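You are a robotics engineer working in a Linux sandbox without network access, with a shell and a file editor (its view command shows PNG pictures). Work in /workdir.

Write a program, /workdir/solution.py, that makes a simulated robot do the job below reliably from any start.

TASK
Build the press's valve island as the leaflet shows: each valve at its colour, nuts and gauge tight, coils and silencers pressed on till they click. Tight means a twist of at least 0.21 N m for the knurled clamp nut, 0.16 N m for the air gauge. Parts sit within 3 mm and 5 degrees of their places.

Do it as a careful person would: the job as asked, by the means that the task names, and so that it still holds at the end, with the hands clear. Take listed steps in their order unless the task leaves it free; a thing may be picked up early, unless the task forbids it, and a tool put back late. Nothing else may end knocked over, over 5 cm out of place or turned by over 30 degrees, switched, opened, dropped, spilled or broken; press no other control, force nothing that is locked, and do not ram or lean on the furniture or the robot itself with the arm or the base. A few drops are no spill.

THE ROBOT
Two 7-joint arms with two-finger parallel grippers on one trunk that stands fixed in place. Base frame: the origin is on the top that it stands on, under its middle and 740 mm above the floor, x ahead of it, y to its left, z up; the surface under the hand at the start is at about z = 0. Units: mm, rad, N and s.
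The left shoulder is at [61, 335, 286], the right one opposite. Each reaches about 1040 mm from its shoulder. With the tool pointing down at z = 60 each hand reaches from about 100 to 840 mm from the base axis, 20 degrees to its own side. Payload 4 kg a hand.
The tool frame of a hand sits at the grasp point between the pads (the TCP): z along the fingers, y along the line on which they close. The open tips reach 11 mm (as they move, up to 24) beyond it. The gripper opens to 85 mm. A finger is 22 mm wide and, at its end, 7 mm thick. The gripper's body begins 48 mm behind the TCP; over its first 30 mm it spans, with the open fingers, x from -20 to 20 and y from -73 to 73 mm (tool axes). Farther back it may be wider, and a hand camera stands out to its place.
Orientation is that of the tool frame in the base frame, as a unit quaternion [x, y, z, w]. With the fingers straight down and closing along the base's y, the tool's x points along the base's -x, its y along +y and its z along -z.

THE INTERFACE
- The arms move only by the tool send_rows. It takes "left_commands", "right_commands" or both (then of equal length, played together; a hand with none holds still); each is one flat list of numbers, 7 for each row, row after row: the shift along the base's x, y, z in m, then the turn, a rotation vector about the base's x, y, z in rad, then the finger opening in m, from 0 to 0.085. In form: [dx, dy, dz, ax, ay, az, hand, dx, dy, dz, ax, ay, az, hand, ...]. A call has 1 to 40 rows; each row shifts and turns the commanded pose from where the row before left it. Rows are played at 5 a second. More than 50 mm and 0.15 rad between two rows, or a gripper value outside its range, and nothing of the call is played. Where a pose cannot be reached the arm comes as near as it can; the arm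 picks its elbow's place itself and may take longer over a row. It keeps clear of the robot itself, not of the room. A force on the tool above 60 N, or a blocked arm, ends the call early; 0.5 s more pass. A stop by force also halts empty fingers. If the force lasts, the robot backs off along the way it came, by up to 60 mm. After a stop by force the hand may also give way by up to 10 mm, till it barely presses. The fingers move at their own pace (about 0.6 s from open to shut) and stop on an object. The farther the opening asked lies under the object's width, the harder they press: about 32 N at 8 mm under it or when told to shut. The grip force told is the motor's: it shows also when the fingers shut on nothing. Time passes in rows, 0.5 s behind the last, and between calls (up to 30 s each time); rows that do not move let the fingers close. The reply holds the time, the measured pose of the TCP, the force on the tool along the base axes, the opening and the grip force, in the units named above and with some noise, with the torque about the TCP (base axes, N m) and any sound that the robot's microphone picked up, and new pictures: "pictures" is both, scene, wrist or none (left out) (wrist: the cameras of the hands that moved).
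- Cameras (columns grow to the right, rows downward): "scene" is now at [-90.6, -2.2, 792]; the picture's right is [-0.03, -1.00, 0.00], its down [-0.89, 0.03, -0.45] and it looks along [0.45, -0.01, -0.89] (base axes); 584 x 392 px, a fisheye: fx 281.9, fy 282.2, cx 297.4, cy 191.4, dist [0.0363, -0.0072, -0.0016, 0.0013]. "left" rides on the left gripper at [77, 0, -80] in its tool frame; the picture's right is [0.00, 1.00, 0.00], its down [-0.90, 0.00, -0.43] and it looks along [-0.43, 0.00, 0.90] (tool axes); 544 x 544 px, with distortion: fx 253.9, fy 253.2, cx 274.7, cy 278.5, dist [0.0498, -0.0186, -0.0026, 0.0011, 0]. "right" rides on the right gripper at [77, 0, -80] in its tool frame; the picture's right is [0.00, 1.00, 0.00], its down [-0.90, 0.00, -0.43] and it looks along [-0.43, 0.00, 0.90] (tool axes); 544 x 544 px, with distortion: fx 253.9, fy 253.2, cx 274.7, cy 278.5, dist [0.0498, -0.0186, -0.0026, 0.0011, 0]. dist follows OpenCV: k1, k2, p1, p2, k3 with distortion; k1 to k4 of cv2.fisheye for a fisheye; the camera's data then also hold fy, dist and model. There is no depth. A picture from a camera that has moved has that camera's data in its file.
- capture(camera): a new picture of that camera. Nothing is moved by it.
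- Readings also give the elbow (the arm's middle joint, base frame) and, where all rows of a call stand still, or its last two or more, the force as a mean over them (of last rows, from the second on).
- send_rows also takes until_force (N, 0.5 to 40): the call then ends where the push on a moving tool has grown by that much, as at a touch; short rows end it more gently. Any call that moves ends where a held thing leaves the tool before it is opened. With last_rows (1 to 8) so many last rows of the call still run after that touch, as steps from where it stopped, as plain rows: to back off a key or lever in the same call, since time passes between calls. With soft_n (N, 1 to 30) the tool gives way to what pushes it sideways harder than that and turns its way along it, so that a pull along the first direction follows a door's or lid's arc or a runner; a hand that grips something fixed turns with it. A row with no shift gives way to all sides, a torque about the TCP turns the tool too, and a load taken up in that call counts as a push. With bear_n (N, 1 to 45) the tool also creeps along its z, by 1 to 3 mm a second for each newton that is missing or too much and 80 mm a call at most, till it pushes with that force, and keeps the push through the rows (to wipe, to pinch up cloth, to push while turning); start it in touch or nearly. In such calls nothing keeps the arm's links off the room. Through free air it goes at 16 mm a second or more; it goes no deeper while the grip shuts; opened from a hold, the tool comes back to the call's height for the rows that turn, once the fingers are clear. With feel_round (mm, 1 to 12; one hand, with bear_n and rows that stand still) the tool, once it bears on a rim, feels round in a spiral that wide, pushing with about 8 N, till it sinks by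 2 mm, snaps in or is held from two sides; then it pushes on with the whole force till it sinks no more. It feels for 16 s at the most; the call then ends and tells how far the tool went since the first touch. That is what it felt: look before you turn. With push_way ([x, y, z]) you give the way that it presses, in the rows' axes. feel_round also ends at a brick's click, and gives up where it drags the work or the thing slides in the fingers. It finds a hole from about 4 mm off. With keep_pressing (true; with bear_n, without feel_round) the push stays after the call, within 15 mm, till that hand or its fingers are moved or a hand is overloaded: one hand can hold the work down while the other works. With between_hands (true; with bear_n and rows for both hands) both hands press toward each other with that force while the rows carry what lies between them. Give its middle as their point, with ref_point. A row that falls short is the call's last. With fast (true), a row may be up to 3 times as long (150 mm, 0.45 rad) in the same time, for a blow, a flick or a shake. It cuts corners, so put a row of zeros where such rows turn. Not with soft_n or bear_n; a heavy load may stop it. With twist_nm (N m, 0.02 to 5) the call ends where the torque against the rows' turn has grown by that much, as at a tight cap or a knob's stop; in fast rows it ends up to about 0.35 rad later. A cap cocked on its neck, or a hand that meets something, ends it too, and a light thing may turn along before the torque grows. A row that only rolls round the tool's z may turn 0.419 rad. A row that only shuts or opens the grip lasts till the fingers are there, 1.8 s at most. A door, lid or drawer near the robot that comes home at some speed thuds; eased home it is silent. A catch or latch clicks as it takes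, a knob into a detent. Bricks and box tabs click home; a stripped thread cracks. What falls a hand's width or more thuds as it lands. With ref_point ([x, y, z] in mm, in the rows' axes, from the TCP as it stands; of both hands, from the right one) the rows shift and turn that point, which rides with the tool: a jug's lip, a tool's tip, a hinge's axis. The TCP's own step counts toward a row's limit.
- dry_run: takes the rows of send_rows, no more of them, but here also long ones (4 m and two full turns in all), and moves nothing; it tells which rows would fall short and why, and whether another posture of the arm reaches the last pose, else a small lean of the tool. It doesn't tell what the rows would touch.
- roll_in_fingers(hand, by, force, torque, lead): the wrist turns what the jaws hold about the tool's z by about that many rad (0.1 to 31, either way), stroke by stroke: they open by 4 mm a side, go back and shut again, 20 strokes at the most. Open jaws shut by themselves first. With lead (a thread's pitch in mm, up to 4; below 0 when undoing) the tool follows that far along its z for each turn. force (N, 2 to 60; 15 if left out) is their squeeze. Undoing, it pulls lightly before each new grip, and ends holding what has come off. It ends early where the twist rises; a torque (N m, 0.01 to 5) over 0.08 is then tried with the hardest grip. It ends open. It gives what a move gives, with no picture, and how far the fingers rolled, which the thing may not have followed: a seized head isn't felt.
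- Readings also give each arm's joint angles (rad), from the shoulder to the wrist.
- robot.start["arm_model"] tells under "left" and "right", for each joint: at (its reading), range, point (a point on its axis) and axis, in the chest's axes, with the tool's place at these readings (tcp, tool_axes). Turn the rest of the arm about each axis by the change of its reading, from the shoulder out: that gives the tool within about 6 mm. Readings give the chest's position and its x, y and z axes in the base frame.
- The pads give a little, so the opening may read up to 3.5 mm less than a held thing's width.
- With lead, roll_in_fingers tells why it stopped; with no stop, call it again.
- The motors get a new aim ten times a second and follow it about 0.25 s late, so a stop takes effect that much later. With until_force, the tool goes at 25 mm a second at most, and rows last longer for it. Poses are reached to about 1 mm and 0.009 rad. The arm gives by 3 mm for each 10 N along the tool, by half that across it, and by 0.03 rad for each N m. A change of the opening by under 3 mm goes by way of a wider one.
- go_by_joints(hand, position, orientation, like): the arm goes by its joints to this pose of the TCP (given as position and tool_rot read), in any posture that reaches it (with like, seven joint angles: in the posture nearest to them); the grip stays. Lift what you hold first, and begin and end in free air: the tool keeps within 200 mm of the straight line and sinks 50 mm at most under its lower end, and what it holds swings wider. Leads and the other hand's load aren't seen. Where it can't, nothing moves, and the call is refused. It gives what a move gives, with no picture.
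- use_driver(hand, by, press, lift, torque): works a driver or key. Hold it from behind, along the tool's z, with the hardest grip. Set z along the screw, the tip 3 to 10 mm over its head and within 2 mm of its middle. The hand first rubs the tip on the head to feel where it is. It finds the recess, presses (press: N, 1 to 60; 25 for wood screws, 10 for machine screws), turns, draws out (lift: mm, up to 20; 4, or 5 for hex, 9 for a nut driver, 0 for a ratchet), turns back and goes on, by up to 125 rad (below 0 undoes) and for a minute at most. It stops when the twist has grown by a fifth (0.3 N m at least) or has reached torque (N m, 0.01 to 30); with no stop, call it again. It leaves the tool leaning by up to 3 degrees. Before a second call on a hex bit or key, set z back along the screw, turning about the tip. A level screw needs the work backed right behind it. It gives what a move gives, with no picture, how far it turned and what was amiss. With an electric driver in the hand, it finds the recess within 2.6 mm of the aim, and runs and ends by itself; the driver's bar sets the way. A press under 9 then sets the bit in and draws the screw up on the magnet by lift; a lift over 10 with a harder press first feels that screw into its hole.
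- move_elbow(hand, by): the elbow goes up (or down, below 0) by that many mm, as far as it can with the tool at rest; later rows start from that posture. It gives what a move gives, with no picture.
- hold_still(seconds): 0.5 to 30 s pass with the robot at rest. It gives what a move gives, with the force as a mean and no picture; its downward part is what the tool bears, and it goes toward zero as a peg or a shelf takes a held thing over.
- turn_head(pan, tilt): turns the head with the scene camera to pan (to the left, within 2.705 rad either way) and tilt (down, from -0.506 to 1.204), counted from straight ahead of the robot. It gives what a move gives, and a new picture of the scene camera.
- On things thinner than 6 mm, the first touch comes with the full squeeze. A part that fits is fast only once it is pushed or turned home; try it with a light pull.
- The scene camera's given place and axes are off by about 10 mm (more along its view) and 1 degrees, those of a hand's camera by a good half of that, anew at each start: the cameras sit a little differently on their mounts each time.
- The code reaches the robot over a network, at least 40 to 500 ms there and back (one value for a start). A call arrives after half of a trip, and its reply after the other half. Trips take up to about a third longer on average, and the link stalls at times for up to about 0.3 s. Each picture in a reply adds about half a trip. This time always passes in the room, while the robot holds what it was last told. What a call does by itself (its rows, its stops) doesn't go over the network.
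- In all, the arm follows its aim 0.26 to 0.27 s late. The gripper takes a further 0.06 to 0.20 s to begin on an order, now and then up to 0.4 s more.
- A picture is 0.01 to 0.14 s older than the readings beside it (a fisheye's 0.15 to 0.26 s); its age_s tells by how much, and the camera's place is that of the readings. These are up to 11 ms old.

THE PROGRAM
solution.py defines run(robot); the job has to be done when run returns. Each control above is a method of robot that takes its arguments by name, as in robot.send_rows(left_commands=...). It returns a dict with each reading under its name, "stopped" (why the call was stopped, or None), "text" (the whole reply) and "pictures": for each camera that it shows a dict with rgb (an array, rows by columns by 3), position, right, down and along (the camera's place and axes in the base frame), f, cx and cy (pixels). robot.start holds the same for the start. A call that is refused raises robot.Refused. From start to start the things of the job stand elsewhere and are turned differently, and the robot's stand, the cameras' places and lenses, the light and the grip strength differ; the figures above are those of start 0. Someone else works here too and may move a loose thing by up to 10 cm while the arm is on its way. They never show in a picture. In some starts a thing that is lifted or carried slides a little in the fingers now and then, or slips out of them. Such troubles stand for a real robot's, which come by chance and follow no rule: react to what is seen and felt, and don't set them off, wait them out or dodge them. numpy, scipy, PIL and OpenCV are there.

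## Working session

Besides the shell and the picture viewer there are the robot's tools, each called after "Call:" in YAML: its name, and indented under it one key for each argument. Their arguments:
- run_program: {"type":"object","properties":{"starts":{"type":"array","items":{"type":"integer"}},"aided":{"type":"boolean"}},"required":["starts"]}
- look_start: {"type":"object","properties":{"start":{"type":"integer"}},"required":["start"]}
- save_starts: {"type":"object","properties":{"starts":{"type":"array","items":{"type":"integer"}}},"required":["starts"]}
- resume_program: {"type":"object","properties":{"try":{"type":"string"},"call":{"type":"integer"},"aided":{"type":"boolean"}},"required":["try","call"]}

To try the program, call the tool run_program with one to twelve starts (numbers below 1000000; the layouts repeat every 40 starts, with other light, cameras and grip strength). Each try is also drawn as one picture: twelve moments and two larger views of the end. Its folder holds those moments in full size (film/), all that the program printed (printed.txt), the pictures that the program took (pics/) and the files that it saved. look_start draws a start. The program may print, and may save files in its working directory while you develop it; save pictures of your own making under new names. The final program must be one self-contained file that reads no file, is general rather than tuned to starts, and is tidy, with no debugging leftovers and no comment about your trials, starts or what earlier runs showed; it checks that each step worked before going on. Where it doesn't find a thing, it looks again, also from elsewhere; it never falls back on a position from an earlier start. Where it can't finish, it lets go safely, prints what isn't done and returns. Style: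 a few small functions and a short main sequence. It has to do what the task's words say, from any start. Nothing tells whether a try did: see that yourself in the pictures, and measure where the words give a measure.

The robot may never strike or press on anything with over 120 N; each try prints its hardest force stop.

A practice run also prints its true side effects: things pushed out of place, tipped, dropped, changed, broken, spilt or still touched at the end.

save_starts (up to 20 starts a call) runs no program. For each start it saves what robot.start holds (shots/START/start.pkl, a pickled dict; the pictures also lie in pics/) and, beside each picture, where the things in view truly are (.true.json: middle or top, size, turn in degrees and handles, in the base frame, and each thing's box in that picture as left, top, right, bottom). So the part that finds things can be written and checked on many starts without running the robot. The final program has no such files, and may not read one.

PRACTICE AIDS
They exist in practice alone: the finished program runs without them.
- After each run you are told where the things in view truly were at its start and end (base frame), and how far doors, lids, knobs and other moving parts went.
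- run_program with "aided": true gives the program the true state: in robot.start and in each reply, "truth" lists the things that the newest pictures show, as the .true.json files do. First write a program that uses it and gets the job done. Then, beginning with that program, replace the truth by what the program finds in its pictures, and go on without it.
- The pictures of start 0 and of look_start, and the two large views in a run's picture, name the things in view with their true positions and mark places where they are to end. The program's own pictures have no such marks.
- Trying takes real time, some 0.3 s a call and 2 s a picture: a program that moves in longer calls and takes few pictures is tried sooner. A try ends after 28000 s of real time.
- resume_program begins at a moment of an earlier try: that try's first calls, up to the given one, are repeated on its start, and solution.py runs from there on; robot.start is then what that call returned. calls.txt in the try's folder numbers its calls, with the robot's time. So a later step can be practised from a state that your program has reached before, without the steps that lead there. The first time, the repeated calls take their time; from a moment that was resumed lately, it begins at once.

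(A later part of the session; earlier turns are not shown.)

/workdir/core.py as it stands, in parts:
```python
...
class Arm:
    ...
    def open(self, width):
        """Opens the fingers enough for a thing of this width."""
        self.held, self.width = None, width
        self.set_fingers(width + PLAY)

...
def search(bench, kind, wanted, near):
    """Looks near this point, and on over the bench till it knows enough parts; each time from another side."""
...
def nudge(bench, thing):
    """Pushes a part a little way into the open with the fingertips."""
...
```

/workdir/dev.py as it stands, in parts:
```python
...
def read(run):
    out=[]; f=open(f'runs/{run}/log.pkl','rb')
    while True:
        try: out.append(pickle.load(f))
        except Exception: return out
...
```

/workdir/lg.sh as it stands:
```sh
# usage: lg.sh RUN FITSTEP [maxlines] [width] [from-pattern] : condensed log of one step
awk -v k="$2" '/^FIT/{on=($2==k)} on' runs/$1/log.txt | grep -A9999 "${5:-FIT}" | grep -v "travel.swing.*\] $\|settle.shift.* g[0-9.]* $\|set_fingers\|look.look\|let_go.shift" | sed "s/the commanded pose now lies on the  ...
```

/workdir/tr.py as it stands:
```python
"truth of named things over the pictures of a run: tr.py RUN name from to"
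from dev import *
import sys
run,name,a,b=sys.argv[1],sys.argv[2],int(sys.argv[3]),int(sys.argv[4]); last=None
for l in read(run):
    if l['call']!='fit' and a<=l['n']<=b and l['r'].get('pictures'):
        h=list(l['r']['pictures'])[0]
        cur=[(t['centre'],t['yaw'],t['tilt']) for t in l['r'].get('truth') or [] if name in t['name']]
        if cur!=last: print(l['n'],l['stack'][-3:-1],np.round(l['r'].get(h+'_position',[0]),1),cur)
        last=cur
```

Call:
run_program:
  starts: [13,1,19,20,23,25,26,27,28,29,6,22]
  aided: true

```text
start 13: the program ran to its end; ended at 1748 s after 513 calls; force stops 0; side effects: none; picture: runs/019_start13/film.png
truly, at the start (base frame, mm): throttle plate middle [195.0, 392.0, 6.0], turned -107.0 degrees; blue valve middle [220.0, 480.0, 24.0], turned -29.0 degrees; throttle plate middle [292.0, 590.0, 6.0], turned -58.0 degrees; red valve middle [278.0, 320.0, 24.0], turned 99.0 degrees; throttle plate middle [391.0, 120.0, 6.0], turned 55.0 degrees; green valve middle [179.0, 603.0, 24.0], turned 116.0 degrees; yellow valve middle [312.0, 392.0, 24.0], turned -36.0 degrees; black clamp bar middle [416.0, 390.0, 5.0], turned -111.0 degrees; black coil middle [200.0, -159.0, 16.0], turned 134.0 degrees; black coil middle [95.0, -153.0, 16.0], turned -112.0 degrees; black coil middle [112.0, -199.0, 16.0], turned -171.0 degrees; black coil middle [193.0, -272.0, 16.0], turned 53.0 degrees; knurled clamp nut middle [374.0, -82.0, 7.0], turned 61.0 degrees; white silencer middle [385.0, -176.0, 24.0], turned 124.0 degrees; knurled clamp nut middle [417.0, -301.0, 7.0], turned -101.0 degrees; white silencer middle [305.0, -220.0, 28.0], turned -90.0 degrees
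truly, at the end (base frame, mm): throttle plate middle [226.0, 120.0, 40.0], turned 90.0 degrees; blue valve middle [220.0, 480.0, 24.0], turned -29.0 degrees; throttle plate middle [279.0, 206.0, 30.0], turned -78.0 degrees; red valve middle [278.0, 320.0, 24.0], turned 99.0 degrees; throttle plate middle [226.0, 159.0, 40.0], turned 90.0 degrees; green valve middle [179.0, 603.0, 24.0], turned 116.0 degrees; throttle plate middle [225.0, 81.0, 40.0], turned -90.0 degrees; yellow valve middle [312.0, 392.0, 24.0], turned -36.0 degrees; black clamp bar middle [416.0, 390.0, 5.0], turned -111.0 degrees; black coil middle [95.0, -153.0, 16.0], turned -112.0 degrees; black coil middle [112.0, -199.0, 16.0], turned -171.0 degrees; air gauge middle [225.0, 255.0, 54.0], turned -76.0 degrees; leaflet middle [571.0, 47.0, 133.0], turned -93.0 degrees
^^^^^^
RuntimeError: dev: step too slow

4 fitted ['2:#110 dev drop', '2:#117 it does not sit right', '2:#133 the hand does not get there', '2:#144 the hand does not get there', '2:#155 the hand does not get there', '2:#169 no hand can get there', '3:#209 no hand can get there', '4:#252 there is none to be seen', '4:#286 the robot refused: it found no way there', '4:#318 the robot refused: it found no way there', '4:#339 there is none to be seen', '4:#376 the robot refused: it found no way there']
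sim 1748 s, real 2206 s, cpu 300 s, calls 476

start 1: the program ran to its end; ended at 3223 s after 941 calls; force stops 0; side effects: vi coil on the floor; picture: runs/019_start1/film.png
truly, at the start (base frame, mm): throttle plate middle [390.0, -23.0, 6.0], turned -60.0 degrees; blue valve middle [287.0, 355.0, 24.0], turned 155.0 degrees; throttle plate middle [443.0, 138.0, 6.0], turned -111.0 degrees; red valve middle [415.0, 277.0, 24.0], turned -87.0 degrees; throttle plate middle [115.0, 148.0, 6.0], turned -65.0 degrees; green valve middle [287.0, 494.0, 24.0], turned 54.0 degrees; throttle plate middle [388.0, 461.0, 6.0], turned 146.0 degrees; yellow valve middle [379.0, 391.0, 24.0], turned -102.0 degrees; black clamp bar middle [577.0, 354.0, 5.0], turned 29.0 degrees; black coil middle [380.0, -84.0, 16.0], turned 158.0 degrees; black coil middle [230.0, -214.0, 16.0], turned -138.0 degrees; black coil middle [403.0, -202.0, 16.0], turned 33.0 degrees; black coil middle [204.0, -393.0, 16.0], turned 77.0 degrees; knurled clamp nut middle [491.0, -153.0, 7.0], turned 71.0 degrees; white silencer middle [468.0, -12.0, 24.0], turned 31.0 degrees; knurled clamp nut middle [460.0, -237.0, 7.0], turned -108.0 degrees
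truly, at the end (base frame, mm): throttle plate middle [276.0, -10.0, 40.0], turned 90.0 degrees; blue valve middle [274.0, 110.0, 70.0], turned -90.0 degrees; throttle plate middle [275.0, 110.0, 40.0], turned -90.0 degrees; red valve middle [276.0, 70.0, 70.0], turned -90.0 degrees; throttle plate middle [276.0, 71.0, 40.0], turned -90.0 degrees; green valve middle [275.0, 30.0, 70.0], turned -90.0 degrees; throttle plate middle [275.0, 31.0, 40.0], turned -90.0 degrees; yellow valve middle [276.0, -9.0, 70.0], turned -90.0 degrees; black clamp bar middle [261.0, 49.0, 79.0], turned -90.0 degrees; black coil middle [288.0, 110.0, 90.0], turned -138.0 degrees; black coil middle [289.0, 30.0, 90.0], turned 127.0 degrees; black coil middle [290.0, 70.0, 90.0], turned -42.0 degrees; white silencer middle [478.0, -38.0, 8.0], turned 20.0 degrees; knurled clamp nut middle [261.0, -50.0, 91.0], turned -76.0 degrees; air gauge middle [275.0, 205.0, 54.0], turned -62.0 degrees
^^^^^^
RuntimeError: dev: step too slow

15 fitted ['1:#79 it has been moved', '2:#106 dev drop', '2:#113 it does not sit right', '3:#150 dev drop', '3:#158 it does not sit right', '3:#168 it slipped out of the fingers', '3:#181 it slipped out of the fingers', '3:#188 it does not sit right', '4:#225 dev drop', '4:#233 it does not sit right', '6:#284 dev drop', '6:#291 it does not sit right']
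sim 3223 s, real 4077 s, cpu 401 s, calls 928

start 19: the program ran to its end; ended at 2753 s after 854 calls; force stops 0; side effects: none; picture: runs/019_start19/film.png
truly, at the start (base frame, mm): throttle plate middle [362.0, 148.0, 6.0], turned -137.0 degrees; blue valve middle [145.0, 542.0, 24.0], turned -140.0 degrees; throttle plate middle [345.0, 290.0, 6.0], turned -69.0 degrees; red valve middle [343.0, 376.0, 24.0], turned 35.0 degrees; throttle plate middle [68.0, 612.0, 6.0], turned 77.0 degrees; green valve middle [99.0, 681.0, 24.0], turned -169.0 degrees; throttle plate middle [200.0, 688.0, 6.0], turned -92.0 degrees; yellow valve middle [305.0, 524.0, 24.0], turned -125.0 degrees; black clamp bar middle [441.0, 531.0, 5.0], turned 63.0 degrees; black coil middle [193.0, -83.0, 16.0], turned -15.0 degrees; black coil middle [100.0, -173.0, 16.0], turned -116.0 degrees; black coil middle [214.0, -203.0, 16.0], turned 74.0 degrees; black coil middle [230.0, -286.0, 16.0], turned 58.0 degrees; knurled clamp nut middle [381.0, 9.0, 7.0], turned -177.0 degrees; white silencer middle [341.0, 80.0, 24.0], turned -109.0 degrees; knurled clamp nut middle [457.0, -109.0, 7.0], turned 90.0 degrees
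truly, at the end (base frame, mm): throttle plate middle [224.0, 263.0, 57.0], turned -90.0 degrees; throttle plate middle [224.0, 260.0, 40.0], turned 90.0 degrees; throttle plate middle [226.0, 180.0, 40.0], turned -90.0 degrees; throttle plate middle [225.0, 221.0, 40.0], turned -90.0 degrees; black coil middle [193.0, -83.0, 16.0], turned -15.0 degrees; black coil middle [100.0, -173.0, 16.0], turned -116.0 degrees; black coil middle [214.0, -203.0, 16.0], turned 74.0 degrees; black coil middle [230.0, -286.0, 16.0], turned 58.0 degrees; knurled clamp nut middle [381.0, 9.0, 7.0], turned -177.0 degrees; white silencer middle [341.0, 80.0, 24.0], turned -109.0 degrees; knurled clamp nut middle [457.0, -109.0, 7.0], turned 90.0 degrees; white silencer middle [342.0, -134.0, 24.0], turned 138.0 degrees
^^^^^^
RuntimeError: dev: step too slow

4 fitted ['0:#61 dev drop', '0:#69 it does not sit right', '0:#80 it slipped out of the fingers', '0:#96 it has been moved', '0:#112 no hand can get there', '0:#150 it does not sit right', '1:#170 dev drop', '1:#177 it does not sit right', '1:#186 no hand can get there', '1:#201 it slipped out of the fingers', '1:#214 it slipped out of the fingers', '1:#226 no hand can get there']
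sim 2753 s, real 3443 s, cpu 480 s, calls 812

start 20: the program ran to its end; ended at 2558 s after 826 calls; force stops 0; side effects: none; picture: runs/019_start20/film.png
truly, at the start (base frame, mm): throttle plate middle [384.0, 389.0, 6.0], turned -91.0 degrees; blue valve middle [312.0, 451.0, 24.0], turned 169.0 degrees; throttle plate middle [431.0, 312.0, 6.0], turned -2.0 degrees; red valve middle [244.0, 413.0, 24.0], turned 136.0 degrees; throttle plate middle [115.0, 620.0, 6.0], turned 153.0 degrees; throttle plate middle [368.0, 609.0, 6.0], turned -18.0 degrees; yellow valve middle [322.0, 531.0, 24.0], turned -92.0 degrees; black clamp bar middle [559.0, 433.0, 5.0], turned 12.0 degrees; black coil middle [146.0, -26.0, 16.0], turned 32.0 degrees; black coil middle [177.0, -155.0, 16.0], turned 19.0 degrees; black coil middle [283.0, -190.0, 16.0], turned 43.0 degrees; black coil middle [204.0, -262.0, 16.0], turned -23.0 degrees; knurled clamp nut middle [300.0, -102.0, 7.0], turned 110.0 degrees; white silencer middle [433.0, 23.0, 24.0], turned 150.0 degrees; knurled clamp nut middle [455.0, -179.0, 7.0], turned -31.0 degrees; white silencer middle [386.0, -168.0, 24.0], turned -108.0 degrees
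truly, at the end (base frame, mm): throttle plate middle [276.0, 130.0, 40.0], turned 90.0 degrees; blue valve middle [276.0, 211.0, 70.0], turned -90.0 degrees; throttle plate middle [274.0, 170.0, 40.0], turned -90.0 degrees; red valve middle [274.0, 169.0, 70.0], turned -90.0 degrees; throttle plate middle [275.0, 210.0, 40.0], turned 90.0 degrees; green valve middle [275.0, 129.0, 70.0], turned -90.0 degrees; throttle plate middle [275.0, 90.0, 40.0], turned 91.0 degrees; yellow valve middle [275.0, 90.0, 70.0], turned -92.0 degrees; black clamp bar middle [257.0, 302.0, 77.0], turned -34.0 degrees; black coil middle [146.0, -26.0, 16.0], turned 32.0 degrees; black coil middle [177.0, -155.0, 16.0], turned 19.0 degrees; black coil middle [283.0, -190.0, 16.0], turned 43.0 degrees; black coil middle [204.0, -262.0, 16.0], turned -23.0 degrees; knurled clamp nut middle [300.0, -102.0, 7.0], turned 110.0 degrees; white silencer middle [433.0, 23.0, 24.0], turned 150.0 degrees; knurled clamp nut middle [455.0, -179.0, 7.0], turned -31.0 degrees
^^^^^^
RuntimeError: dev: step too slow

9 fitted ['0:#60 dev drop', '0:#67 it does not sit right', '2:#112 it has been moved', '2:#126 dev drop', '2:#133 it does not sit right', '4:#193 no hand can get there', '6:#261 dev drop', '6:#269 it does not sit right', '6:#281 it has been moved', '6:#292 no hand can get there', '6:#295 it slipped out of the fingers', '6:#317 no hand can get there']
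sim 2558 s, real 3214 s, cpu 365 s, calls 817

start 23: the program ran to its end; ended at 2110 s after 668 calls; force stops 0; side effects: none; picture: runs/019_start23/film.png
truly, at the start (base frame, mm): throttle plate middle [413.0, 102.0, 6.0], turned 27.0 degrees; blue valve middle [337.0, 456.0, 24.0], turned -116.0 degrees; throttle plate middle [511.0, 47.0, 6.0], turned 53.0 degrees; red valve middle [411.0, 284.0, 24.0], turned 114.0 degrees; throttle plate middle [172.0, 361.0, 6.0], turned 58.0 degrees; green valve middle [406.0, 559.0, 24.0], turned 46.0 degrees; throttle plate middle [158.0, 255.0, 6.0], turned -62.0 degrees; yellow valve middle [321.0, 371.0, 24.0], turned -60.0 degrees; black clamp bar middle [564.0, 406.0, 5.0], turned -37.0 degrees; black coil middle [416.0, -140.0, 16.0], turned 152.0 degrees; black coil middle [279.0, -259.0, 16.0], turned 143.0 degrees; black coil middle [279.0, -314.0, 16.0], turned -79.0 degrees; knurled clamp nut middle [446.0, -18.0, 7.0], turned -89.0 degrees; white silencer middle [386.0, -51.0, 24.0], turned -12.0 degrees; knurled clamp nut middle [461.0, -303.0, 7.0], turned 74.0 degrees; white silencer middle [355.0, -270.0, 28.0], turned -90.0 degrees
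truly, at the end (base frame, mm): throttle plate middle [284.0, 87.0, 40.0], turned 89.0 degrees; blue valve middle [337.0, 456.0, 24.0], turned -116.0 degrees; throttle plate middle [274.0, 110.0, 40.0], turned 90.0 degrees; red valve middle [411.0, 284.0, 24.0], turned 114.0 degrees; throttle plate middle [172.0, 361.0, 6.0], turned 58.0 degrees; green valve middle [406.0, 559.0, 24.0], turned 46.0 degrees; yellow valve middle [321.0, 371.0, 24.0], turned -60.0 degrees; black clamp bar middle [564.0, 406.0, 5.0], turned -37.0 degrees; black coil middle [416.0, -140.0, 16.0], turned 152.0 degrees; black coil middle [158.0, -397.0, 16.0], turned -59.0 degrees; knurled clamp nut middle [446.0, -18.0, 7.0], turned -89.0 degrees; white silencer middle [386.0, -51.0, 24.0], turned -12.0 degrees; air gauge middle [275.0, 205.0, 54.0], turned 62.0 degrees
^^^^^^
RuntimeError: dev: step too slow

2 fitted ['1:#76 it has been moved', '1:#87 dev drop', '1:#93 it does not sit right', '1:#102 no hand can get there', '1:#117 no hand can get there', '1:#132 no hand can get there', '1:#145 no hand can get there', '1:#184 the robot refused: it found no way there', '1:#247 no hand can get there', '1:#265 no hand can get there', '1:#312 it does not go onto its seat', '2:#362 no hand can get there']
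sim 2110 s, real 2807 s, cpu 384 s, calls 662

start 25: the program ran to its end; ended at 2712 s after 899 calls; force stops 0; side effects: none; picture: runs/019_start25/film.png
truly, at the start (base frame, mm): throttle plate middle [550.0, 471.0, 6.0], turned -76.0 degrees; blue valve middle [277.0, 491.0, 24.0], turned -88.0 degrees; red valve middle [319.0, 426.0, 24.0], turned 58.0 degrees; throttle plate middle [275.0, 583.0, 6.0], turned 109.0 degrees; green valve middle [359.0, 713.0, 24.0], turned -158.0 degrees; yellow valve middle [424.0, 490.0, 24.0], turned -19.0 degrees; black clamp bar middle [414.0, 266.0, 5.0], turned 111.0 degrees; black coil middle [241.0, -130.0, 16.0], turned -64.0 degrees; black coil middle [110.0, -82.0, 16.0], turned 111.0 degrees; black coil middle [181.0, -120.0, 16.0], turned -91.0 degrees; black coil middle [109.0, -243.0, 16.0], turned -168.0 degrees; knurled clamp nut middle [395.0, -4.0, 7.0], turned -156.0 degrees; white silencer middle [383.0, -123.0, 24.0], turned 159.0 degrees; knurled clamp nut middle [491.0, -192.0, 7.0], turned -46.0 degrees; white silencer middle [326.0, -173.0, 24.0], turned 145.0 degrees; air gauge middle [316.0, -276.0, 18.0], turned -116.0 degrees
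truly, at the end (base frame, mm): black coil middle [241.0, -130.0, 16.0], turned -64.0 degrees; black coil middle [181.0, -120.0, 16.0], turned -91.0 degrees; white silencer middle [383.0, -123.0, 24.0], turned 159.0 degrees; knurled clamp nut middle [491.0, -192.0, 7.0], turned -46.0 degrees; white silencer middle [326.0, -173.0, 24.0], turned 145.0 degrees
^^^^^^
RuntimeError: dev: step too slow

9 fitted ['0:#56 dev drop', '0:#69 it does not sit right', '0:#97 it does not sit right', '1:#128 dev drop', '1:#135 it does not sit right', '2:#173 dev drop', '2:#180 it does not sit right', '2:#190 no hand can get there', '2:#205 no hand can get there', '3:#244 dev drop', '3:#252 it does not sit right', '3:#272 no hand can get there']
sim 2712 s, real 3468 s, cpu 404 s, calls 874

start 26: the program ran to its end; ended at 1537 s after 445 calls; force stops 0; side effects: none; picture: runs/019_start26/film.png
truly, at the start (base frame, mm): throttle plate middle [455.0, 51.0, 6.0], turned 0.0 degrees; blue valve middle [560.0, 344.0, 24.0], turned -124.0 degrees; throttle plate middle [178.0, 406.0, 6.0], turned -167.0 degrees; red valve middle [412.0, 182.0, 24.0], turned -104.0 degrees; throttle plate middle [296.0, 259.0, 6.0], turned -11.0 degrees; green valve middle [435.0, 385.0, 24.0], turned -82.0 degrees; throttle plate middle [218.0, 267.0, 6.0], turned 41.0 degrees; yellow valve middle [405.0, 270.0, 24.0], turned 49.0 degrees; black clamp bar middle [495.0, 263.0, 5.0], turned -89.0 degrees; black coil middle [161.0, -233.0, 16.0], turned 63.0 degrees; black coil middle [288.0, -369.0, 16.0], turned 174.0 degrees; black coil middle [161.0, -375.0, 16.0], turned 139.0 degrees; knurled clamp nut middle [557.0, -272.0, 7.0], turned -38.0 degrees;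 white silencer middle [386.0, -227.0, 24.0], turned 28.0 degrees; knurled clamp nut middle [435.0, -256.0, 7.0], turned -123.0 degrees; white silencer middle [285.0, -296.0, 24.0], turned 155.0 degrees
truly, at the end (base frame, mm): throttle plate middle [275.0, -29.0, 40.0], turned -90.0 degrees; throttle plate middle [431.0, 71.0, 6.0], turned -150.0 degrees; red valve middle [412.0, 182.0, 24.0], turned -104.0 degrees; throttle plate middle [276.0, 10.0, 40.0], turned -91.0 degrees; throttle plate middle [311.0, -79.0, 40.0], turned -43.0 degrees; yellow valve middle [405.0, 270.0, 24.0], turned 49.0 degrees; black clamp bar middle [495.0, 263.0, 5.0], turned -89.0 degrees; black coil middle [161.0, -233.0, 16.0], turned 63.0 degrees; black coil middle [288.0, -369.0, 16.0], turned 174.0 degrees; black coil middle [161.0, -375.0, 16.0], turned 139.0 degrees; black coil middle [163.0, -459.0, 16.0], turned -144.0 degrees; knurled clamp nut middle [557.0, -272.0, 7.0], turned -38.0 degrees; white silencer middle [386.0, -227.0, 24.0], turned 28.0 degrees; knurled clamp nut middle [435.0, -256.0, 7.0], turned -123.0 degrees; white silencer middle [285.0, -296.0, 24.0], turned 155.0 degrees; leaflet middle [634.0, 69.0, 133.0], turned -93.0 degrees
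^^^^^^
RuntimeError: dev: step too slow

3 fitted ['0:#58 dev drop', '0:#65 it does not sit right', '0:#90 it does not sit right', '1:#112 dev drop', '1:#119 it does not sit right', '2:#143 no hand can get there', '3:#172 no hand can get there', '3:#174 it slipped out of the fingers', '3:#187 no hand can get there', '3:#202 no hand can get there', '3:#216 no hand can get there', '3:#230 no hand can get there']
sim 1537 s, real 2090 s, cpu 276 s, calls 442

start 27: the program ran to its end; ended at 3980 s after 1119 calls; force stops 0; side effects: none; picture: runs/019_start27/film.png
truly, at the start (base frame, mm): throttle plate middle [165.0, 308.0, 6.0], turned -150.0 degrees; blue valve middle [439.0, 439.0, 24.0], turned -70.0 degrees; throttle plate middle [459.0, 162.0, 6.0], turned 9.0 degrees; red valve middle [393.0, 297.0, 24.0], turned -33.0 degrees; throttle plate middle [266.0, 569.0, 6.0], turned -114.0 degrees; green valve middle [203.0, 488.0, 24.0], turned -54.0 degrees; yellow valve middle [335.0, 419.0, 24.0], turned -111.0 degrees; black clamp bar middle [574.0, 387.0, 5.0], turned 135.0 degrees; black coil middle [121.0, -59.0, 16.0], turned -48.0 degrees; black coil middle [171.0, -249.0, 16.0], turned -116.0 degrees; black coil middle [268.0, -211.0, 16.0], turned -132.0 degrees; black coil middle [241.0, -434.0, 16.0], turned -74.0 degrees; knurled clamp nut middle [414.0, -160.0, 7.0], turned 58.0 degrees; white silencer middle [215.0, -245.0, 24.0], turned -77.0 degrees; knurled clamp nut middle [479.0, -285.0, 7.0], turned -90.0 degrees; white silencer middle [302.0, -268.0, 8.0], turned -85.0 degrees
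truly, at the end (base frame, mm): black coil middle [59.0, -15.0, 16.0], turned -2.0 degrees; white silencer middle [215.0, -245.0, 24.0], turned -77.0 degrees; white silencer middle [302.0, -268.0, 8.0], turned -85.0 degrees
^^
RuntimeError: dev: too many troubles

15 fitted ['0:#60 it slipped out of the fingers', '0:#70 it has been moved', '0:#78 it has been moved', '0:#86 it has been moved', '0:#99 dev drop', '0:#107 it does not sit right', '0:#120 no hand can get there', '0:#217 it slipped out of the fingers', '0:#245 it does not sit right', '1:#264 it slipped out of the fingers', '1:#283 dev drop', '1:#290 it does not sit right']
sim 3980 s, real 4956 s, cpu 490 s, calls 1112

start 28: the program ran to its end; ended at 1738 s after 435 calls; force stops 0; side effects: none; picture: runs/019_start28/film.png
truly, at the start (base frame, mm): throttle plate middle [390.0, 53.0, 6.0], turned -69.0 degrees; blue valve middle [324.0, 415.0, 24.0], turned 56.0 degrees; throttle plate middle [177.0, 267.0, 6.0], turned -12.0 degrees; red valve middle [424.0, 197.0, 24.0], turned 96.0 degrees; throttle plate middle [358.0, 176.0, 6.0], turned 7.0 degrees; green valve middle [410.0, 426.0, 24.0], turned -99.0 degrees; throttle plate middle [269.0, 316.0, 6.0], turned 61.0 degrees; yellow valve middle [362.0, 315.0, 24.0], turned -5.0 degrees; black clamp bar middle [569.0, 451.0, 5.0], turned 39.0 degrees; black coil middle [192.0, -214.0, 16.0], turned -171.0 degrees; black coil middle [272.0, -209.0, 16.0], turned -65.0 degrees; black coil middle [249.0, -363.0, 16.0], turned 55.0 degrees; black coil middle [201.0, -414.0, 16.0], turned -79.0 degrees; knurled clamp nut middle [468.0, -268.0, 7.0], turned -98.0 degrees; white silencer middle [444.0, -135.0, 24.0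], turned -156.0 degrees; knurled clamp nut middle [439.0, -215.0, 7.0], turned 179.0 degrees
truly, at the end (base frame, mm): black clamp bar middle [553.0, 559.0, 5.0], turned -19.0 degrees; black coil middle [249.0, -363.0, 16.0], turned 55.0 degrees; black coil middle [201.0, -414.0, 16.0], turned -79.0 degrees
^^^^^^
RuntimeError: dev: step too slow

4 fitted ['0:#76 it does not sit right', '1:#99 dev drop', '1:#106 it does not sit right', '2:#137 it slipped out of the fingers', '2:#150 dev drop', '2:#157 it does not sit right', '3:#186 dev drop', '3:#193 it does not sit right', '3:#206 no hand can get there', '4:#238 dev drop', '4:#245 it does not sit right', '4:#249 no hand can get there']
sim 1738 s, real 2407 s, cpu 443 s, calls 432

start 29: the program ran to its end; ended at 2433 s after 791 calls; force stops 0; side effects: vi nut is still touched; picture: runs/019_start29/film.png
truly, at the start (base frame, mm): throttle plate middle [429.0, 157.0, 6.0], turned 1.0 degrees; blue valve middle [547.0, 421.0, 24.0], turned -147.0 degrees; throttle plate middle [174.0, 186.0, 6.0], turned -29.0 degrees; red valve middle [303.0, 383.0, 24.0], turned -91.0 degrees; throttle plate middle [187.0, 284.0, 6.0], turned 9.0 degrees; green valve middle [309.0, 458.0, 24.0], turned 97.0 degrees; yellow valve middle [441.0, 391.0, 24.0], turned -169.0 degrees; black clamp bar middle [361.0, 270.0, 5.0], turned -5.0 degrees; black coil middle [206.0, -184.0, 16.0], turned 43.0 degrees; black coil middle [240.0, -281.0, 16.0], turned -135.0 degrees; black coil middle [177.0, -288.0, 16.0], turned -74.0 degrees; black coil middle [260.0, -345.0, 16.0], turned -25.0 degrees; knurled clamp nut middle [552.0, -170.0, 7.0], turned -145.0 degrees; white silencer middle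 [331.0, -116.0, 28.0], turned -51.0 degrees; knurled clamp nut middle [458.0, -319.0, 7.0], turned -136.0 degrees; white silencer middle [401.0, -200.0, 8.0], turned -87.0 degrees
truly, at the end (base frame, mm): throttle plate middle [275.0, -10.0, 40.0], turned -90.0 degrees; yellow valve middle [275.0, -10.0, 70.0], turned -90.0 degrees; black coil middle [240.0, -281.0, 16.0], turned -135.0 degrees; black coil middle [177.0, -288.0, 16.0], turned -74.0 degrees; black coil middle [260.0, -345.0, 16.0], turned -25.0 degrees; white silencer middle [331.0, -116.0, 28.0], turned -51.0 degrees; knurled clamp nut middle [261.0, 150.0, 132.0], turned 59.0 degrees; leaflet middle [617.0, 109.0, 133.0], turned -81.0 degrees
^^^^^^
RuntimeError: dev: step too slow

10 fitted ['0:#60 dev drop', '0:#67 it does not sit right', '2:#117 dev drop', '2:#124 it does not sit right', '4:#183 dev drop', '4:#191 it does not sit right', '4:#209 it has been moved', '4:#218 no hand can get there', '4:#229 there is none to be seen', '4:#242 no hand can get there', '5:#279 dev drop', '5:#286 it does not sit right']
sim 2433 s, real 3246 s, cpu 391 s, calls 784

start 6: the program ran to its end; ended at 1068 s after 279 calls; force stops 0; side effects: none; picture: runs/019_start6/film.png
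truly, at the start (base frame, mm): throttle plate middle [329.0, 216.0, 6.0], turned 0.0 degrees; blue valve middle [399.0, 487.0, 24.0], turned 86.0 degrees; throttle plate middle [544.0, 342.0, 6.0], turned 93.0 degrees; red valve middle [240.0, 321.0, 24.0], turned -148.0 degrees; throttle plate middle [396.0, 40.0, 6.0], turned 167.0 degrees; green valve middle [391.0, 602.0, 24.0], turned 110.0 degrees; throttle plate middle [349.0, 396.0, 6.0], turned -20.0 degrees; yellow valve middle [315.0, 321.0, 24.0], turned -92.0 degrees; black clamp bar middle [409.0, 344.0, 5.0], turned -88.0 degrees; black coil middle [113.0, -79.0, 16.0], turned 175.0 degrees; black coil middle [169.0, -181.0, 16.0], turned -112.0 degrees; black coil middle [252.0, -281.0, 16.0], turned -76.0 degrees; black coil middle [218.0, -374.0, 16.0], turned 154.0 degrees; knurled clamp nut middle [403.0, -126.0, 7.0], turned -38.0 degrees; white silencer middle [380.0, -245.0, 24.0], turned 78.0 degrees; knurled clamp nut middle [344.0, -136.0, 7.0], turned -4.0 degrees
truly, at the end (base frame, mm): black coil middle [169.0, -181.0, 16.0], turned -112.0 degrees; black coil middle [251.0, -284.0, 16.0], turned -77.0 degrees; black coil middle [218.0, -374.0, 16.0], turned 154.0 degrees; knurled clamp nut middle [403.0, -126.0, 7.0], turned -38.0 degrees; white silencer middle [380.0, -245.0, 24.0], turned 78.0 degrees; knurled clamp nut middle [344.0, -136.0, 7.0], turned -4.0 degrees; white silencer middle [363.0, -265.0, 8.0], turned -98.0 degrees; air gauge middle [267.0, -256.0, 18.0], turned 77.0 degrees
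Stopped: the air gauge: no hand can get there. Not fitted: air gauge, throttle plate, throttle plate, throttle plate, throttle plate, blue valve, red valve, green valve, yellow valve, clamp bar, clamp nut, clamp nut, clamp nut, coil, coil, coil, coil, silencer, silencer
0 fitted ['0:#60 dev drop', '0:#67 it does not sit right', '0:#73 no hand can get there', '0:#74 no hand can get there', '0:#76 no hand can get there', '0:#77 no hand can get there', '0:#78 no hand can get there', '0:#120 the robot refused: it found no way there', '0:#135 the robot refused: it found no way there', '0:#161 no hand can get there', '0:#162 no hand can get there', '0:#163 no hand can get there']
sim 1068 s, real 1523 s, cpu 307 s, calls 270

start 22: the program ran to its end; ended at 1928 s after 598 calls; force stops 0; side effects: none; picture: runs/019_start22/film.png
truly, at the start (base frame, mm): throttle plate middle [321.0, 417.0, 6.0], turned 8.0 degrees; blue valve middle [507.0, 489.0, 24.0], turned 101.0 degrees; red valve middle [366.0, 296.0, 24.0], turned -116.0 degrees; throttle plate middle [566.0, 337.0, 6.0], turned -41.0 degrees; green valve middle [402.0, 579.0, 24.0], turned 66.0 degrees; throttle plate middle [109.0, 218.0, 6.0], turned 115.0 degrees; yellow valve middle [415.0, 350.0, 24.0], turned 93.0 degrees; black clamp bar middle [149.0, 428.0, 5.0], turned 6.0 degrees; black coil middle [190.0, -190.0, 16.0], turned -10.0 degrees; black coil middle [115.0, -246.0, 16.0], turned 142.0 degrees; black coil middle [234.0, -230.0, 16.0], turned -125.0 degrees; black coil middle [176.0, -354.0, 16.0], turned -46.0 degrees; knurled clamp nut middle [391.0, -124.0, 7.0], turned 48.0 degrees; white silencer middle [416.0, -236.0, 24.0], turned -91.0 degrees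; knurled clamp nut middle [460.0, -301.0, 7.0], turned 33.0 degrees; white silencer middle [355.0, -270.0, 28.0], turned -90.0 degrees
truly, at the end (base frame, mm): green valve middle [402.0, 579.0, 24.0], turned 66.0 degrees; black coil middle [190.0, -190.0, 16.0], turned -10.0 degrees; black coil middle [115.0, -246.0, 16.0], turned 142.0 degrees; black coil middle [234.0, -230.0, 16.0], turned -125.0 degrees; black coil middle [176.0, -354.0, 16.0], turned -46.0 degrees; knurled clamp nut middle [391.0, -124.0, 7.0], turned 48.0 degrees; white silencer middle [416.0, -236.0, 24.0], turned -91.0 degrees; knurled clamp nut middle [460.0, -301.0, 7.0], turned 33.0 degrees; white silencer middle [355.0, -270.0, 28.0], turned -90.0 degrees
^^^^^^
RuntimeError: dev: step too slow

5 fitted ['0:#61 dev drop', '0:#67 it does not sit right', '0:#92 it does not sit right', '1:#111 no hand can get there', '2:#155 dev drop', '2:#162 it does not sit right', '2:#175 it slipped out of the fingers', '4:#227 there is none to be seen', '4:#242 the fingers did not close on it', '4:#254 no hand can get there', '4:#278 no hand can get there', '5:#313 dev drop']
sim 1928 s, real 2392 s, cpu 275 s, calls 553
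```

```bash
cd /workdir && cat > t34.py <<'E'
"per step summary of runs: t34.py PATTERN [minsecs]"
import glob,re,sys
n=0
for f in sorted(glob.glob('runs/'+sys.argv[1]+'/log.txt')):
    blocks=re.split(r'\n(?=FIT)',open(f).read())[1:]; row=[]
    for b in blocks:
        h=b.split('\n')[0].split(); t0=int(h[-1]); ts=re.findall(r'#\d+ (\d+)s',b); dt=int(ts[-1])-t0 if ts else 0
        d=re.search(r'DROP at \[(\S+), (\S+),',b); sl=b.count('it slipped'); ng=b.count('nudge.shift')//2; rel=len(re.findall(r'set_down.shift',b))
        n+=bool(d)
        if d or sl or rel or ng: row.append('%s%s%s%s%s%s %ds'%(h[1],h[-5][:4],' D(%d,%d)'%tuple(map(float,d.groups())) if d else '',' slip%d'%sl if sl else '',' nudge%d'%ng if ng else '',' relay%d'%rel if rel else '',dt))
    print(f[5:-8],' | '.join(row),'| last',h[1])
print(n,'drops')
E
python3 t34.py '019*'
```

```text
019_start1 2plat D(61,-27) 104s | 3plat D(28,-19) slip2 216s | 4plat D(67,88) 129s | 6valv D(-4,-215) 105s | 7valv D(19,192) 110s | 12coil D(64,-213) 101s | 13coil D(35,177) 118s | 14coil D(-67,-68) slip1 425s | last 15
019_start13 2plat D(42,136) relay1 315s | 3plat relay1 115s | 4plat nudge1 917s | last 4
019_start19 0gaug D(53,89) slip1 relay1 440s | 1plat D(34,-53) slip2 relay2 258s | 2plat D(-7,93) relay2 549s | 3plat slip1 403s | last 4
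019_start20 0gaug D(-74,89) 214s | 2plat D(-52,-67) 136s | 4plat relay1 114s | 6valv D(0,183) slip1 nudge1 relay1 293s | 7valv D(23,-21) relay2 210s | 8valv D(50,-36) slip2 relay2 320s | 9bar D(-16,152) 901s | last 9
019_start22 0gaug D(-10,4) 228s | 1plat relay1 96s | 2plat D(-26,32) slip1 178s | 4plat relay2 256s | 5valv D(-21,181) 906s | last 5
019_start23 1plat D(16,60) relay7 872s | 2plat relay13 900s | last 2
019_start25 0gaug D(45,0) 283s | 1plat D(-19,-85) 122s | 2plat D(-20,-193) relay2 190s | 3plat D(53,128) relay1 197s | 4plat D(11,29) relay1 496s | 6valv D(54,-128) slip1 relay1 207s | 9bar D(10,-35) 900s | last 9
019_start26 0gaug D(35,-117) 238s | 1plat D(35,-33) 107s | 2plat relay1 94s | 3plat slip1 relay11 902s | last 3
019_start27 0gaug D(-21,121) slip2 relay1 738s | 1plat D(73,89) slip1 169s | 2plat D(-37,-1) 145s | 3plat relay1 120s | 4plat nudge2 155s | 6valv D(74,91) 144s | 7valv D(60,119) slip2 270s | 8valv D(-33,109) relay1 166s | 9bar relay1 103s | 12coil D(-71,-26) 137s | 13coil D(-40,-47) slip1 relay1 879s | 14coil slip1 relay1 175s | last 15
019_start28 1plat D(66,-111) 143s | 2plat D(56,-50) slip1 141s | 3plat D(50,21) relay1 154s | 4plat D(7,124) 911s | last 4
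019_start29 0gaug D(67,175) 186s | 2plat D(-68,56) 95s | 4plat D(-40,-106) relay2 296s | 5valv D(-19,-168) relay1 321s | 8valv D(2,135) relay1 168s | 10nut D(-74,9) relay9 903s | last 10
019_start6 0gaug D(36,-183) 867s | last 0
50 drops
```

```bash
cd /workdir && sh lg.sh 019_start26 3 64 150 | grep -v "rise.shift"; python3 tr.py 019_start26 plate 160 260 | sed 's/(\[27[456].0, -\?[0-9]*.0, 40.0\], -\?9[01].0, [01]),\? \?//g' | cut -c1-200 | head -30
```

```text
FIT 3 throttle plate call 165 t 635
 plan throttle plate (178.5 406.0 0.1 y13 t0) q1.00 right w 22 (179.4 402.5 28.9 y103 t-15)
 seen plate 178,406 t0 q1.00
 plan throttle plate (178.4 406.6 0.1 y13 t0) q1.00 right w 22 (179.2 403.1 28.9 y103 t-15)
 exam pick (178.3 406.9 0.1 y13 t0) q0.99 moved [-0.1, 0.3, 0.0]
TROUBLE Failed no hand can get there
 held (177.4 406.1 126.4 y13 t0) q1.00 in hand [-2.0, 0.1, 22.7]
   #174 663s r travel.swing n0  (408.7 151.5 156.9 y69 t-15) F[2, -1, 0] g12.3 q[0.9, 0.6, -0.0, 1.5, -0.1, 0.8, 0.4] ): the held thing left the tool[
TROUBLE Lost it slipped out of the fingers
 seen plate 296,324 t0 q1.00; yellowV 405,270 t0 q0.99; redV 412,181 t0 q0.99; plate 312,-78 t0 q0.97
 plan throttle plate (296.6 324.5 0.1 y27 t0) q1.00 right w 56 (296.6 324.5 22.4 y27 t-0)
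 seen yellowV 405,271 t0 q0.99; redV 412,182 t0 q0.90; plate 297,325 t0 q0.99
 plan throttle plate (297.2 325.2 0.1 y27 t0) q0.99 right w 56 (297.2 325.2 22.4 y27 t-0)
 exam pick (296.9 324.8 0.1 y27 t0) q1.00 moved [-0.3, -0.3, 0.0]
TROUBLE Failed no hand can get there
 held (298.4 324.2 125.5 y27 t0) q1.00 in hand [-0.0, 0.0, 16.2]
   #192 713s r set_down.shift n14 until=3 (431.3 69.5 21.8 y30 t-0) F[0, 1, 0] g56.1 TOUCH
 seen redV 412,181 t0 q0.93; plate 431,69 t0 q0.96
 plan throttle plate (431.6 69.3 0.1 y30 t0) q0.96 right w 56 (431.6 69.3 22.4 y30 t-0)
 seen redV 412,181 t0 q0.93; plate 431,69 t0 q0.97
 plan throttle plate (431.7 69.2 0.1 y30 t0) q0.97 right w 56 (431.7 69.2 22.4 y30 t-0)
 exam pick (431.7 68.9 0.1 y30 t0) q0.99 moved [0.0, -0.3, 0.0]
TROUBLE Failed no hand can get there
 held (431.3 68.0 126.3 y30 t0) q1.00 in hand [-0.0, 0.1, 16.3]
   #207 754s r set_down.shift n14 until=3 (430.0 71.1 22.3 y30 t-0) F[-1, -1, 0] g56.2 
 seen plate 429,70 t0 q1.00; redV 412,181 t0 q0.94
 plan throttle plate (429.7 70.9 0.1 y30 t0) q1.00 right w 56 (429.7 70.9 22.4 y30 t-0)
 seen plate 429,70 t0 q1.00; redV 412,181 t0 q0.93
 plan throttle plate (429.7 70.9 0.1 y30 t0) q1.00 right w 56 (429.7 70.9 22.4 y30 t-0)
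 exam pick (429.9 70.9 0.1 y30 t0) q1.00 moved [0.2, -0.0, 0.0]
TROUBLE Failed no hand can get there
 held (428.6 70.7 124.8 y30 t0) q1.00 in hand [-0.4, 0.1, 16.3]
   #221 793s r set_down.shift n13 until=3 (430.6 71.2 22.5 y30 t-0) F[0, 0, 0] g56.2 
 seen redV 412,181 t0 q0.94; plate 430,70 t0 q1.00
 plan throttle plate (430.3 70.9 0.1 y30 t0) q1.00 right w 56 (430.3 70.9 22.4 y30 t-0)
 seen redV 412,181 t0 q0.94; plate 430,71 t0 q1.00
 plan throttle plate (430.3 71.0 0.1 y30 t0) q1.00 right w 56 (430.3 71.0 22.4 y30 t-0)
 exam pick (430.6 70.7 0.1 y30 t0) q1.00 moved [0.3, -0.4, 0.0]
TROUBLE Failed no hand can get there
 held (429.3 69.9 126.6 y30 t0) q1.00 in hand [-0.4, 0.1, 15.7]
   #235 832s r set_down.shift n13 until=3 (430.1 69.2 21.8 y30 t-0) F[0, 0, 0] g55.9 
 seen redV 412,181 t0 q0.94; plate 429,68 t0 q0.98
 seen bar 494,263 t0 q0.96; plate 312,-78 t0 q0.99; blueV 558,343 t0 q0.97; yellowV 404,269 t0 q0.97; plate 429,69 t0 q1.00; redV 412,181 t0 q0.94
 seen bar 494,263 t0 q0.96; plate 312,-78 t0 q0.98; greenV 434,384 t0 q0.94; yellowV 404,270 t0 q0.99; plate 430,69 t0 q1.00; redV 412,181 t0 q0.96
 seen blueV 558,343 t0 q0.91
 seen bar 494,262 t0 q0.96; plate 428,68 t0 q1.00; yellowV 405,270 t0 q0.98; redV 413,180 t0 q0.91; blueV 560,342 t0 q0.92; greenV 437,385 t0 q0.92
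 seen plate 311,-78 t0 q0.98; plate 430,69 t0 q1.00; coil 287,-368 t0 q0.97; nut 436,-256 t0 q1.00; nut 556,-272 t0 q1.00; silencer 284,-295 t0 q0.95;
 seen bar 495,263 t0 q0.87; yellowV 405,271 t0 q0.88; greenV 435,385 t0 q0.94; blueV 560,344 t0 q0.96
 seen nut 557,-272 t0 q0.97
 seen plate 310,-79 t0 q0.98; plate 429,68 t0 q0.96
 seen yellowV 404,269 t0 q1.00
 seen coil 162,-458 t0 q0.99; plate 311,-79 t0 q0.99; coil 161,-375 t0 q1.00; coil 287,-369 t0 q0.99; silencer 385,-228 t0 q0.96; silencer 284,-296 t0
 seen bar 493,262 t0 q0.96; yellowV 404,271 t0 q0.99; greenV 435,385 t0 q0.94
   REFUSED go_by_joints it found no way there; nothing moved [-139.0, 53.0, 340.0] [2.2, 0.1, 0.0, 1.7, 0.0, 1.4, 0.6]
   REFUSED go_by_joints it found no way there; nothing moved [5.0, -6.0, 340.0] [1.7, 0.1, 0.0, 1.7, 0.0, 1.4, 0.1]
162 ['follow_held', 'look'] [274.7 -29.2  56.6] [([178.0, 406.0, 6.0], -167.0, 0), ([311.0, -79.0, 40.0], -43.0, 0)]
173 ['follow_held', 'look'] [178.3 402.2 154.8] [([177.0, 406.0, 132.0], -167.0, 0), ([311.0, -79.0, 40.0], -43.0, 0)]
178 ['observe', 'look'] [390.4 120.4 259.5] [([297.0, 325.0, 6.0], -153.0, 0), ([311.0, -79.0, 40.0], -43.0, 0)]
188 ['follow_held', 'look'] [298.3 324.1 147.7] [([298.0, 324.0, 132.0], -153.0, 0), ([311.0, -79.0, 40.0], -43.0, 0)]
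195 ['observe', 'look'] [430.8  68.3 144.7] [([431.0, 69.0, 6.0], -150.0, 0), ([311.0, -79.0, 40.0], -43.0, 0)]
203 ['follow_held', 'look'] [431.4  68.2 148.6] [([431.0, 68.0, 132.0], -150.0, 0), ([311.0, -79.0, 40.0], -43.0, 0)]
210 ['observe', 'look'] [429.4  70.4 145.4] [([430.0, 71.0, 6.0], -150.0, 0), ([311.0, -79.0, 40.0], -43.0, 0)]
217 ['follow_held', 'look'] [428.9  70.9 147.1] [([429.0, 71.0, 131.0], -150.0, 0), ([311.0, -79.0, 40.0], -43.0, 0)]
224 ['observe', 'look'] [429.4  71.4 144.9] [([430.0, 71.0, 6.0], -150.0, 0), ([311.0, -79.0, 40.0], -43.0, 0)]
231 ['follow_held', 'look'] [429.5  70.1 148.3] [([429.0, 70.0, 133.0], -150.0, 0), ([311.0, -79.0, 40.0], -43.0, 0)]
238 ['observe', 'look'] [430.1  69.2 145.3] [([429.0, 69.0, 6.0], -150.0, 0), ([311.0, -79.0, 40.0], -43.0, 0)]
251 ['observe', 'look'] [388.2 320.4 259.7] [([429.0, 69.0, 6.0], -150.0, 0)]
253 ['observe', 'look'] [ 390.6 -167.2  260.2] [([429.0, 69.0, 6.0], -150.0, 0), ([311.0, -79.0, 40.0], -43.0, 0)]
256 ['observe', 'look'] [612.3 327.9 260.1] [([429.0, 69.0, 6.0], -150.0, 0)]
```

```bash
cd /workdir && cat > brief.sh <<'E'
# brief.sh RUN STEP [lines] : plans and troubles only
awk -v k="$2" '/^FIT/{on=($2==k)} on' runs/$1/log.txt | grep "^FIT\|TROUBLE\|^ plan\|^ held\|DROP\|nudge.shift\|onseat\|^ exam\|push_home\|heard" | sed "s/the commanded pose now lies on the row's line, as far along as the tool got/TOUCH/; s/throttle //; s/clamp //; s/air //" | awk '/^ plan/{p=$0;next} {if(p)print p; p=""; print}' | cut -c1-${4:-140} | head -${3:-40}
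E
sh brief.sh 019_start23 1 44; echo; sh brief.sh 019_start29 10 36
```

```text
FIT 1 plate call 70 t 338
 plan plate (413.1 102.7 0.1 y27 t0) q1.00 right w 56 (413.1 102.7 22.4 y27 t-0)
 exam pick (411.0 101.5 0.1 y19 t0) q0.00 moved [-2.2, -1.2, 0.0]
TROUBLE Blocked it has been moved
 plan plate (393.3 34.9 0.1 y7 t0) q1.00 right w 56 (393.3 34.9 22.4 y-173 t-0)
 exam pick (393.6 34.5 0.1 y7 t0) q1.00 moved [0.3, -0.3, 0.0]
DROP at [16.0, 60.0, 0.0]
TROUBLE Lost dev drop
 onseat None
TROUBLE Failed it does not sit right
 plan plate (510.4 47.1 0.1 y53 t0) q1.00 right w 22 (510.4 47.1 26.9 y143 t-0)
 exam pick (510.4 47.1 0.1 y53 t0) q1.00 moved [-0.0, 0.0, -0.0]
TROUBLE Failed no hand can get there
 held (512.8 47.0 124.8 y53 t0) q0.99 in hand [0.1, -0.0, 21.4]
 plan plate (459.7 104.4 0.1 y60 t0) q1.00 right w 22 (459.7 104.4 26.9 y150 t-0)
 exam pick (459.8 104.4 0.1 y60 t0) q1.00 moved [0.1, 0.0, -0.0]
TROUBLE Failed no hand can get there
 held (459.5 103.7 127.4 y60 t0) q0.99 in hand [-0.3, -0.1, 21.3]
 plan plate (460.4 105.2 0.1 y60 t0) q1.00 right w 22 (460.4 105.2 26.9 y150 t-0)
 exam pick (460.6 104.8 0.1 y60 t0) q1.00 moved [0.1, -0.4, 0.0]
TROUBLE Failed no hand can get there
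 held (460.1 105.0 125.0 y60 t0) q1.00 in hand [-0.3, -0.1, 20.9]
 plan plate (458.4 104.7 0.1 y60 t0) q1.00 right w 22 (458.4 104.7 26.9 y150 t-0)
 exam pick (458.2 104.6 0.1 y60 t0) q1.00 moved [-0.2, -0.1, 0.0]
TROUBLE Failed no hand can get there
 held (456.2 104.7 123.3 y60 t0) q1.00 in hand [0.7, -0.0, 20.7]
TROUBLE Blocked the robot refused: it found no way there; nothing moved
 plan plate (460.0 105.2 0.1 y60 t0) q1.00 right w 56 (456.7 99.5 25.2 y60 t-45)
 exam pick (459.8 105.1 0.1 y60 t0) q1.00 moved [-0.2, -0.2, 0.0]
 held (275.2 109.9 124.9 y90 t0) q0.95 in hand [-8.5, -0.1, 18.4]
   #244 899s r push_home.shift n19 until=4 (274.6 103.6 70.8 y90 t-45) F[0, 1, 0] g55.6 TOUCH
   #245 909s r insert.push_home n3 bear_=8 feel_=3 (275.6 103.0 69.6 y90 t-46) F[0, 0, 1] g55.6 gain, or is held from two sides; the command
 held (275.4 110.4 44.7 y90 t1) q0.96 in hand [-8.4, -0.2, 18.4]
TROUBLE Failed no hand can get there
 held (277.2 111.1 125.2 y90 t1) q0.92 in hand [-8.4, -0.2, 18.4]
 plan plate (460.2 139.4 0.1 y60 t0) q1.00 right w 56 (456.9 133.7 25.2 y60 t-45)
 exam pick (460.2 139.9 0.1 y60 t0) q1.00 moved [-0.1, 0.5, 0.0]
TROUBLE Failed no hand can get there
 held (459.2 139.6 126.5 y60 t0) q1.00 in hand [-8.1, -0.1, 18.2]
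 plan plate (459.1 140.7 0.1 y60 t0) q1.00 right w 56 (455.9 135.1 25.3 y60 t-45)
 exam pick (459.2 140.8 0.1 y60 t0) q1.00 moved [0.1, 0.1, 0.0]
 held (274.9 110.3 125.4 y90 t0) q0.96 in hand [-8.4, -0.1, 17.7]
   #290 1032s r push_home.shift n20 until=4 (275.4 102.8 70.6 y90 t-45) F[0, 0, 1] g56.0 TOUCH
   #291 1040s r insert.push_home n3 bear_=8 feel_=3 (274.9 104.3 69.4 y90 t-45) F[0, -1, 0] g56.0 gain, or is held from two sides; the comma

FIT 10 nut call 480 t 1530
 plan nut (551.8 -170.5 0.1 y0 t0) q0.91 right w 28 (551.8 -170.5 27.5 y105 t-0)
 exam pick (551.9 -170.6 0.1 y0 t0) q0.96 moved [0.1, -0.1, 0.0]
   #494 1576s r open.set_fingers n3  (200.7 59.7 152.0 y-165 t-0) F[0, 1, 0] g37.6 ['heard: thud']
DROP at [-74.0, 9.0, 0.0]
TROUBLE Lost dev drop
 onseat None
TROUBLE Failed it does not sit right
 plan nut (198.3 83.7 0.1 y0 t0) q0.92 right w 28 (198.3 83.7 27.5 y0 t-0)
 exam pick (198.3 83.7 0.1 y0 t0) q0.00 moved [-0.1, -0.0, 0.0]
TROUBLE Blocked it has been moved
 plan nut (197.3 83.9 0.1 y0 t0) q0.99 right w 28 (197.3 83.9 27.5 y180 t-0)
 exam pick (195.5 84.0 0.1 y0 t0) q0.51 moved [-1.7, 0.1, 0.0]
 held (257.7 149.5 126.1 y0 t13) q0.74 in hand [1.5, 0.0, 20.1]
 held (261.4 150.0 125.3 y-15 t0) q0.77 in hand [1.6, 0.0, 20.1]
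   #522 1659s r push_home.shift n13 until=4 (258.3 151.3 123.4 y165 t-13) F[0, 0, -1] g27.9 TOUCH
   #523 1668s r insert.push_home n3 bear_=8 feel_=3 (267.5 148.1 109.7 y165 t-14) F[1, 0, 1] g27.0 gain, or is held from two sides; the comm
 held (270.7 147.1 82.8 y-15 t1) q0.03 in hand [1.6, 0.0, 20.1]
 held (261.8 150.6 125.5 y-15 t0) q0.02 in hand [1.5, 0.0, 20.1]
   #529 1678s r push_home.shift n13 until=4 (258.7 151.0 115.6 y165 t-13) F[2, -1, 1] g27.0 TOUCH
 held (261.7 150.2 88.6 y-15 t0) q0.03 in hand [1.5, 0.0, 20.1]
 onseat None
TROUBLE Failed it does not sit right
 plan nut (458.7 -319.7 0.1 y0 t0) q1.00 right w 28 (458.7 -319.7 27.5 y135 t-0)
 exam pick (457.9 -319.6 0.1 y0 t0) q0.99 moved [-0.8, 0.1, 0.0]
 held (261.2 149.4 124.8 y15 t0) q0.95 in hand [0.1, 0.0, 19.8]
TROUBLE Blocked the hand met something
 held (260.9 149.8 124.6 y15 t0) q0.96 in hand [0.1, 0.0, 19.8]
 plan nut (430.8 -35.4 0.1 y0 t0) q0.91 right w 28 (430.8 -35.4 27.5 y105 t-0)
 exam pick (430.6 -35.3 0.1 y0 t0) q0.98 moved [-0.2, 0.1, 0.0]
 held (261.3 150.0 125.1 y-0 t0) q0.93 in hand [-0.2, 0.0, 19.7]
TROUBLE Blocked the hand met something
 held (261.1 149.3 125.2 y-0 t0) q0.91 in hand [-0.2, 0.1, 19.7]
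 plan nut (430.1 -35.3 0.1 y-45 t0) q0.86 right w 28 (430.2 -35.2 27.5 y60 t-0)
 exam pick (430.2 -35.3 0.1 y-45 t0) q0.99 moved [0.2, 0.0, 0.0]
 held (261.2 149.7 124.7 y-30 t0) q0.90 in hand [0.0, 0.1, 20.0]
```

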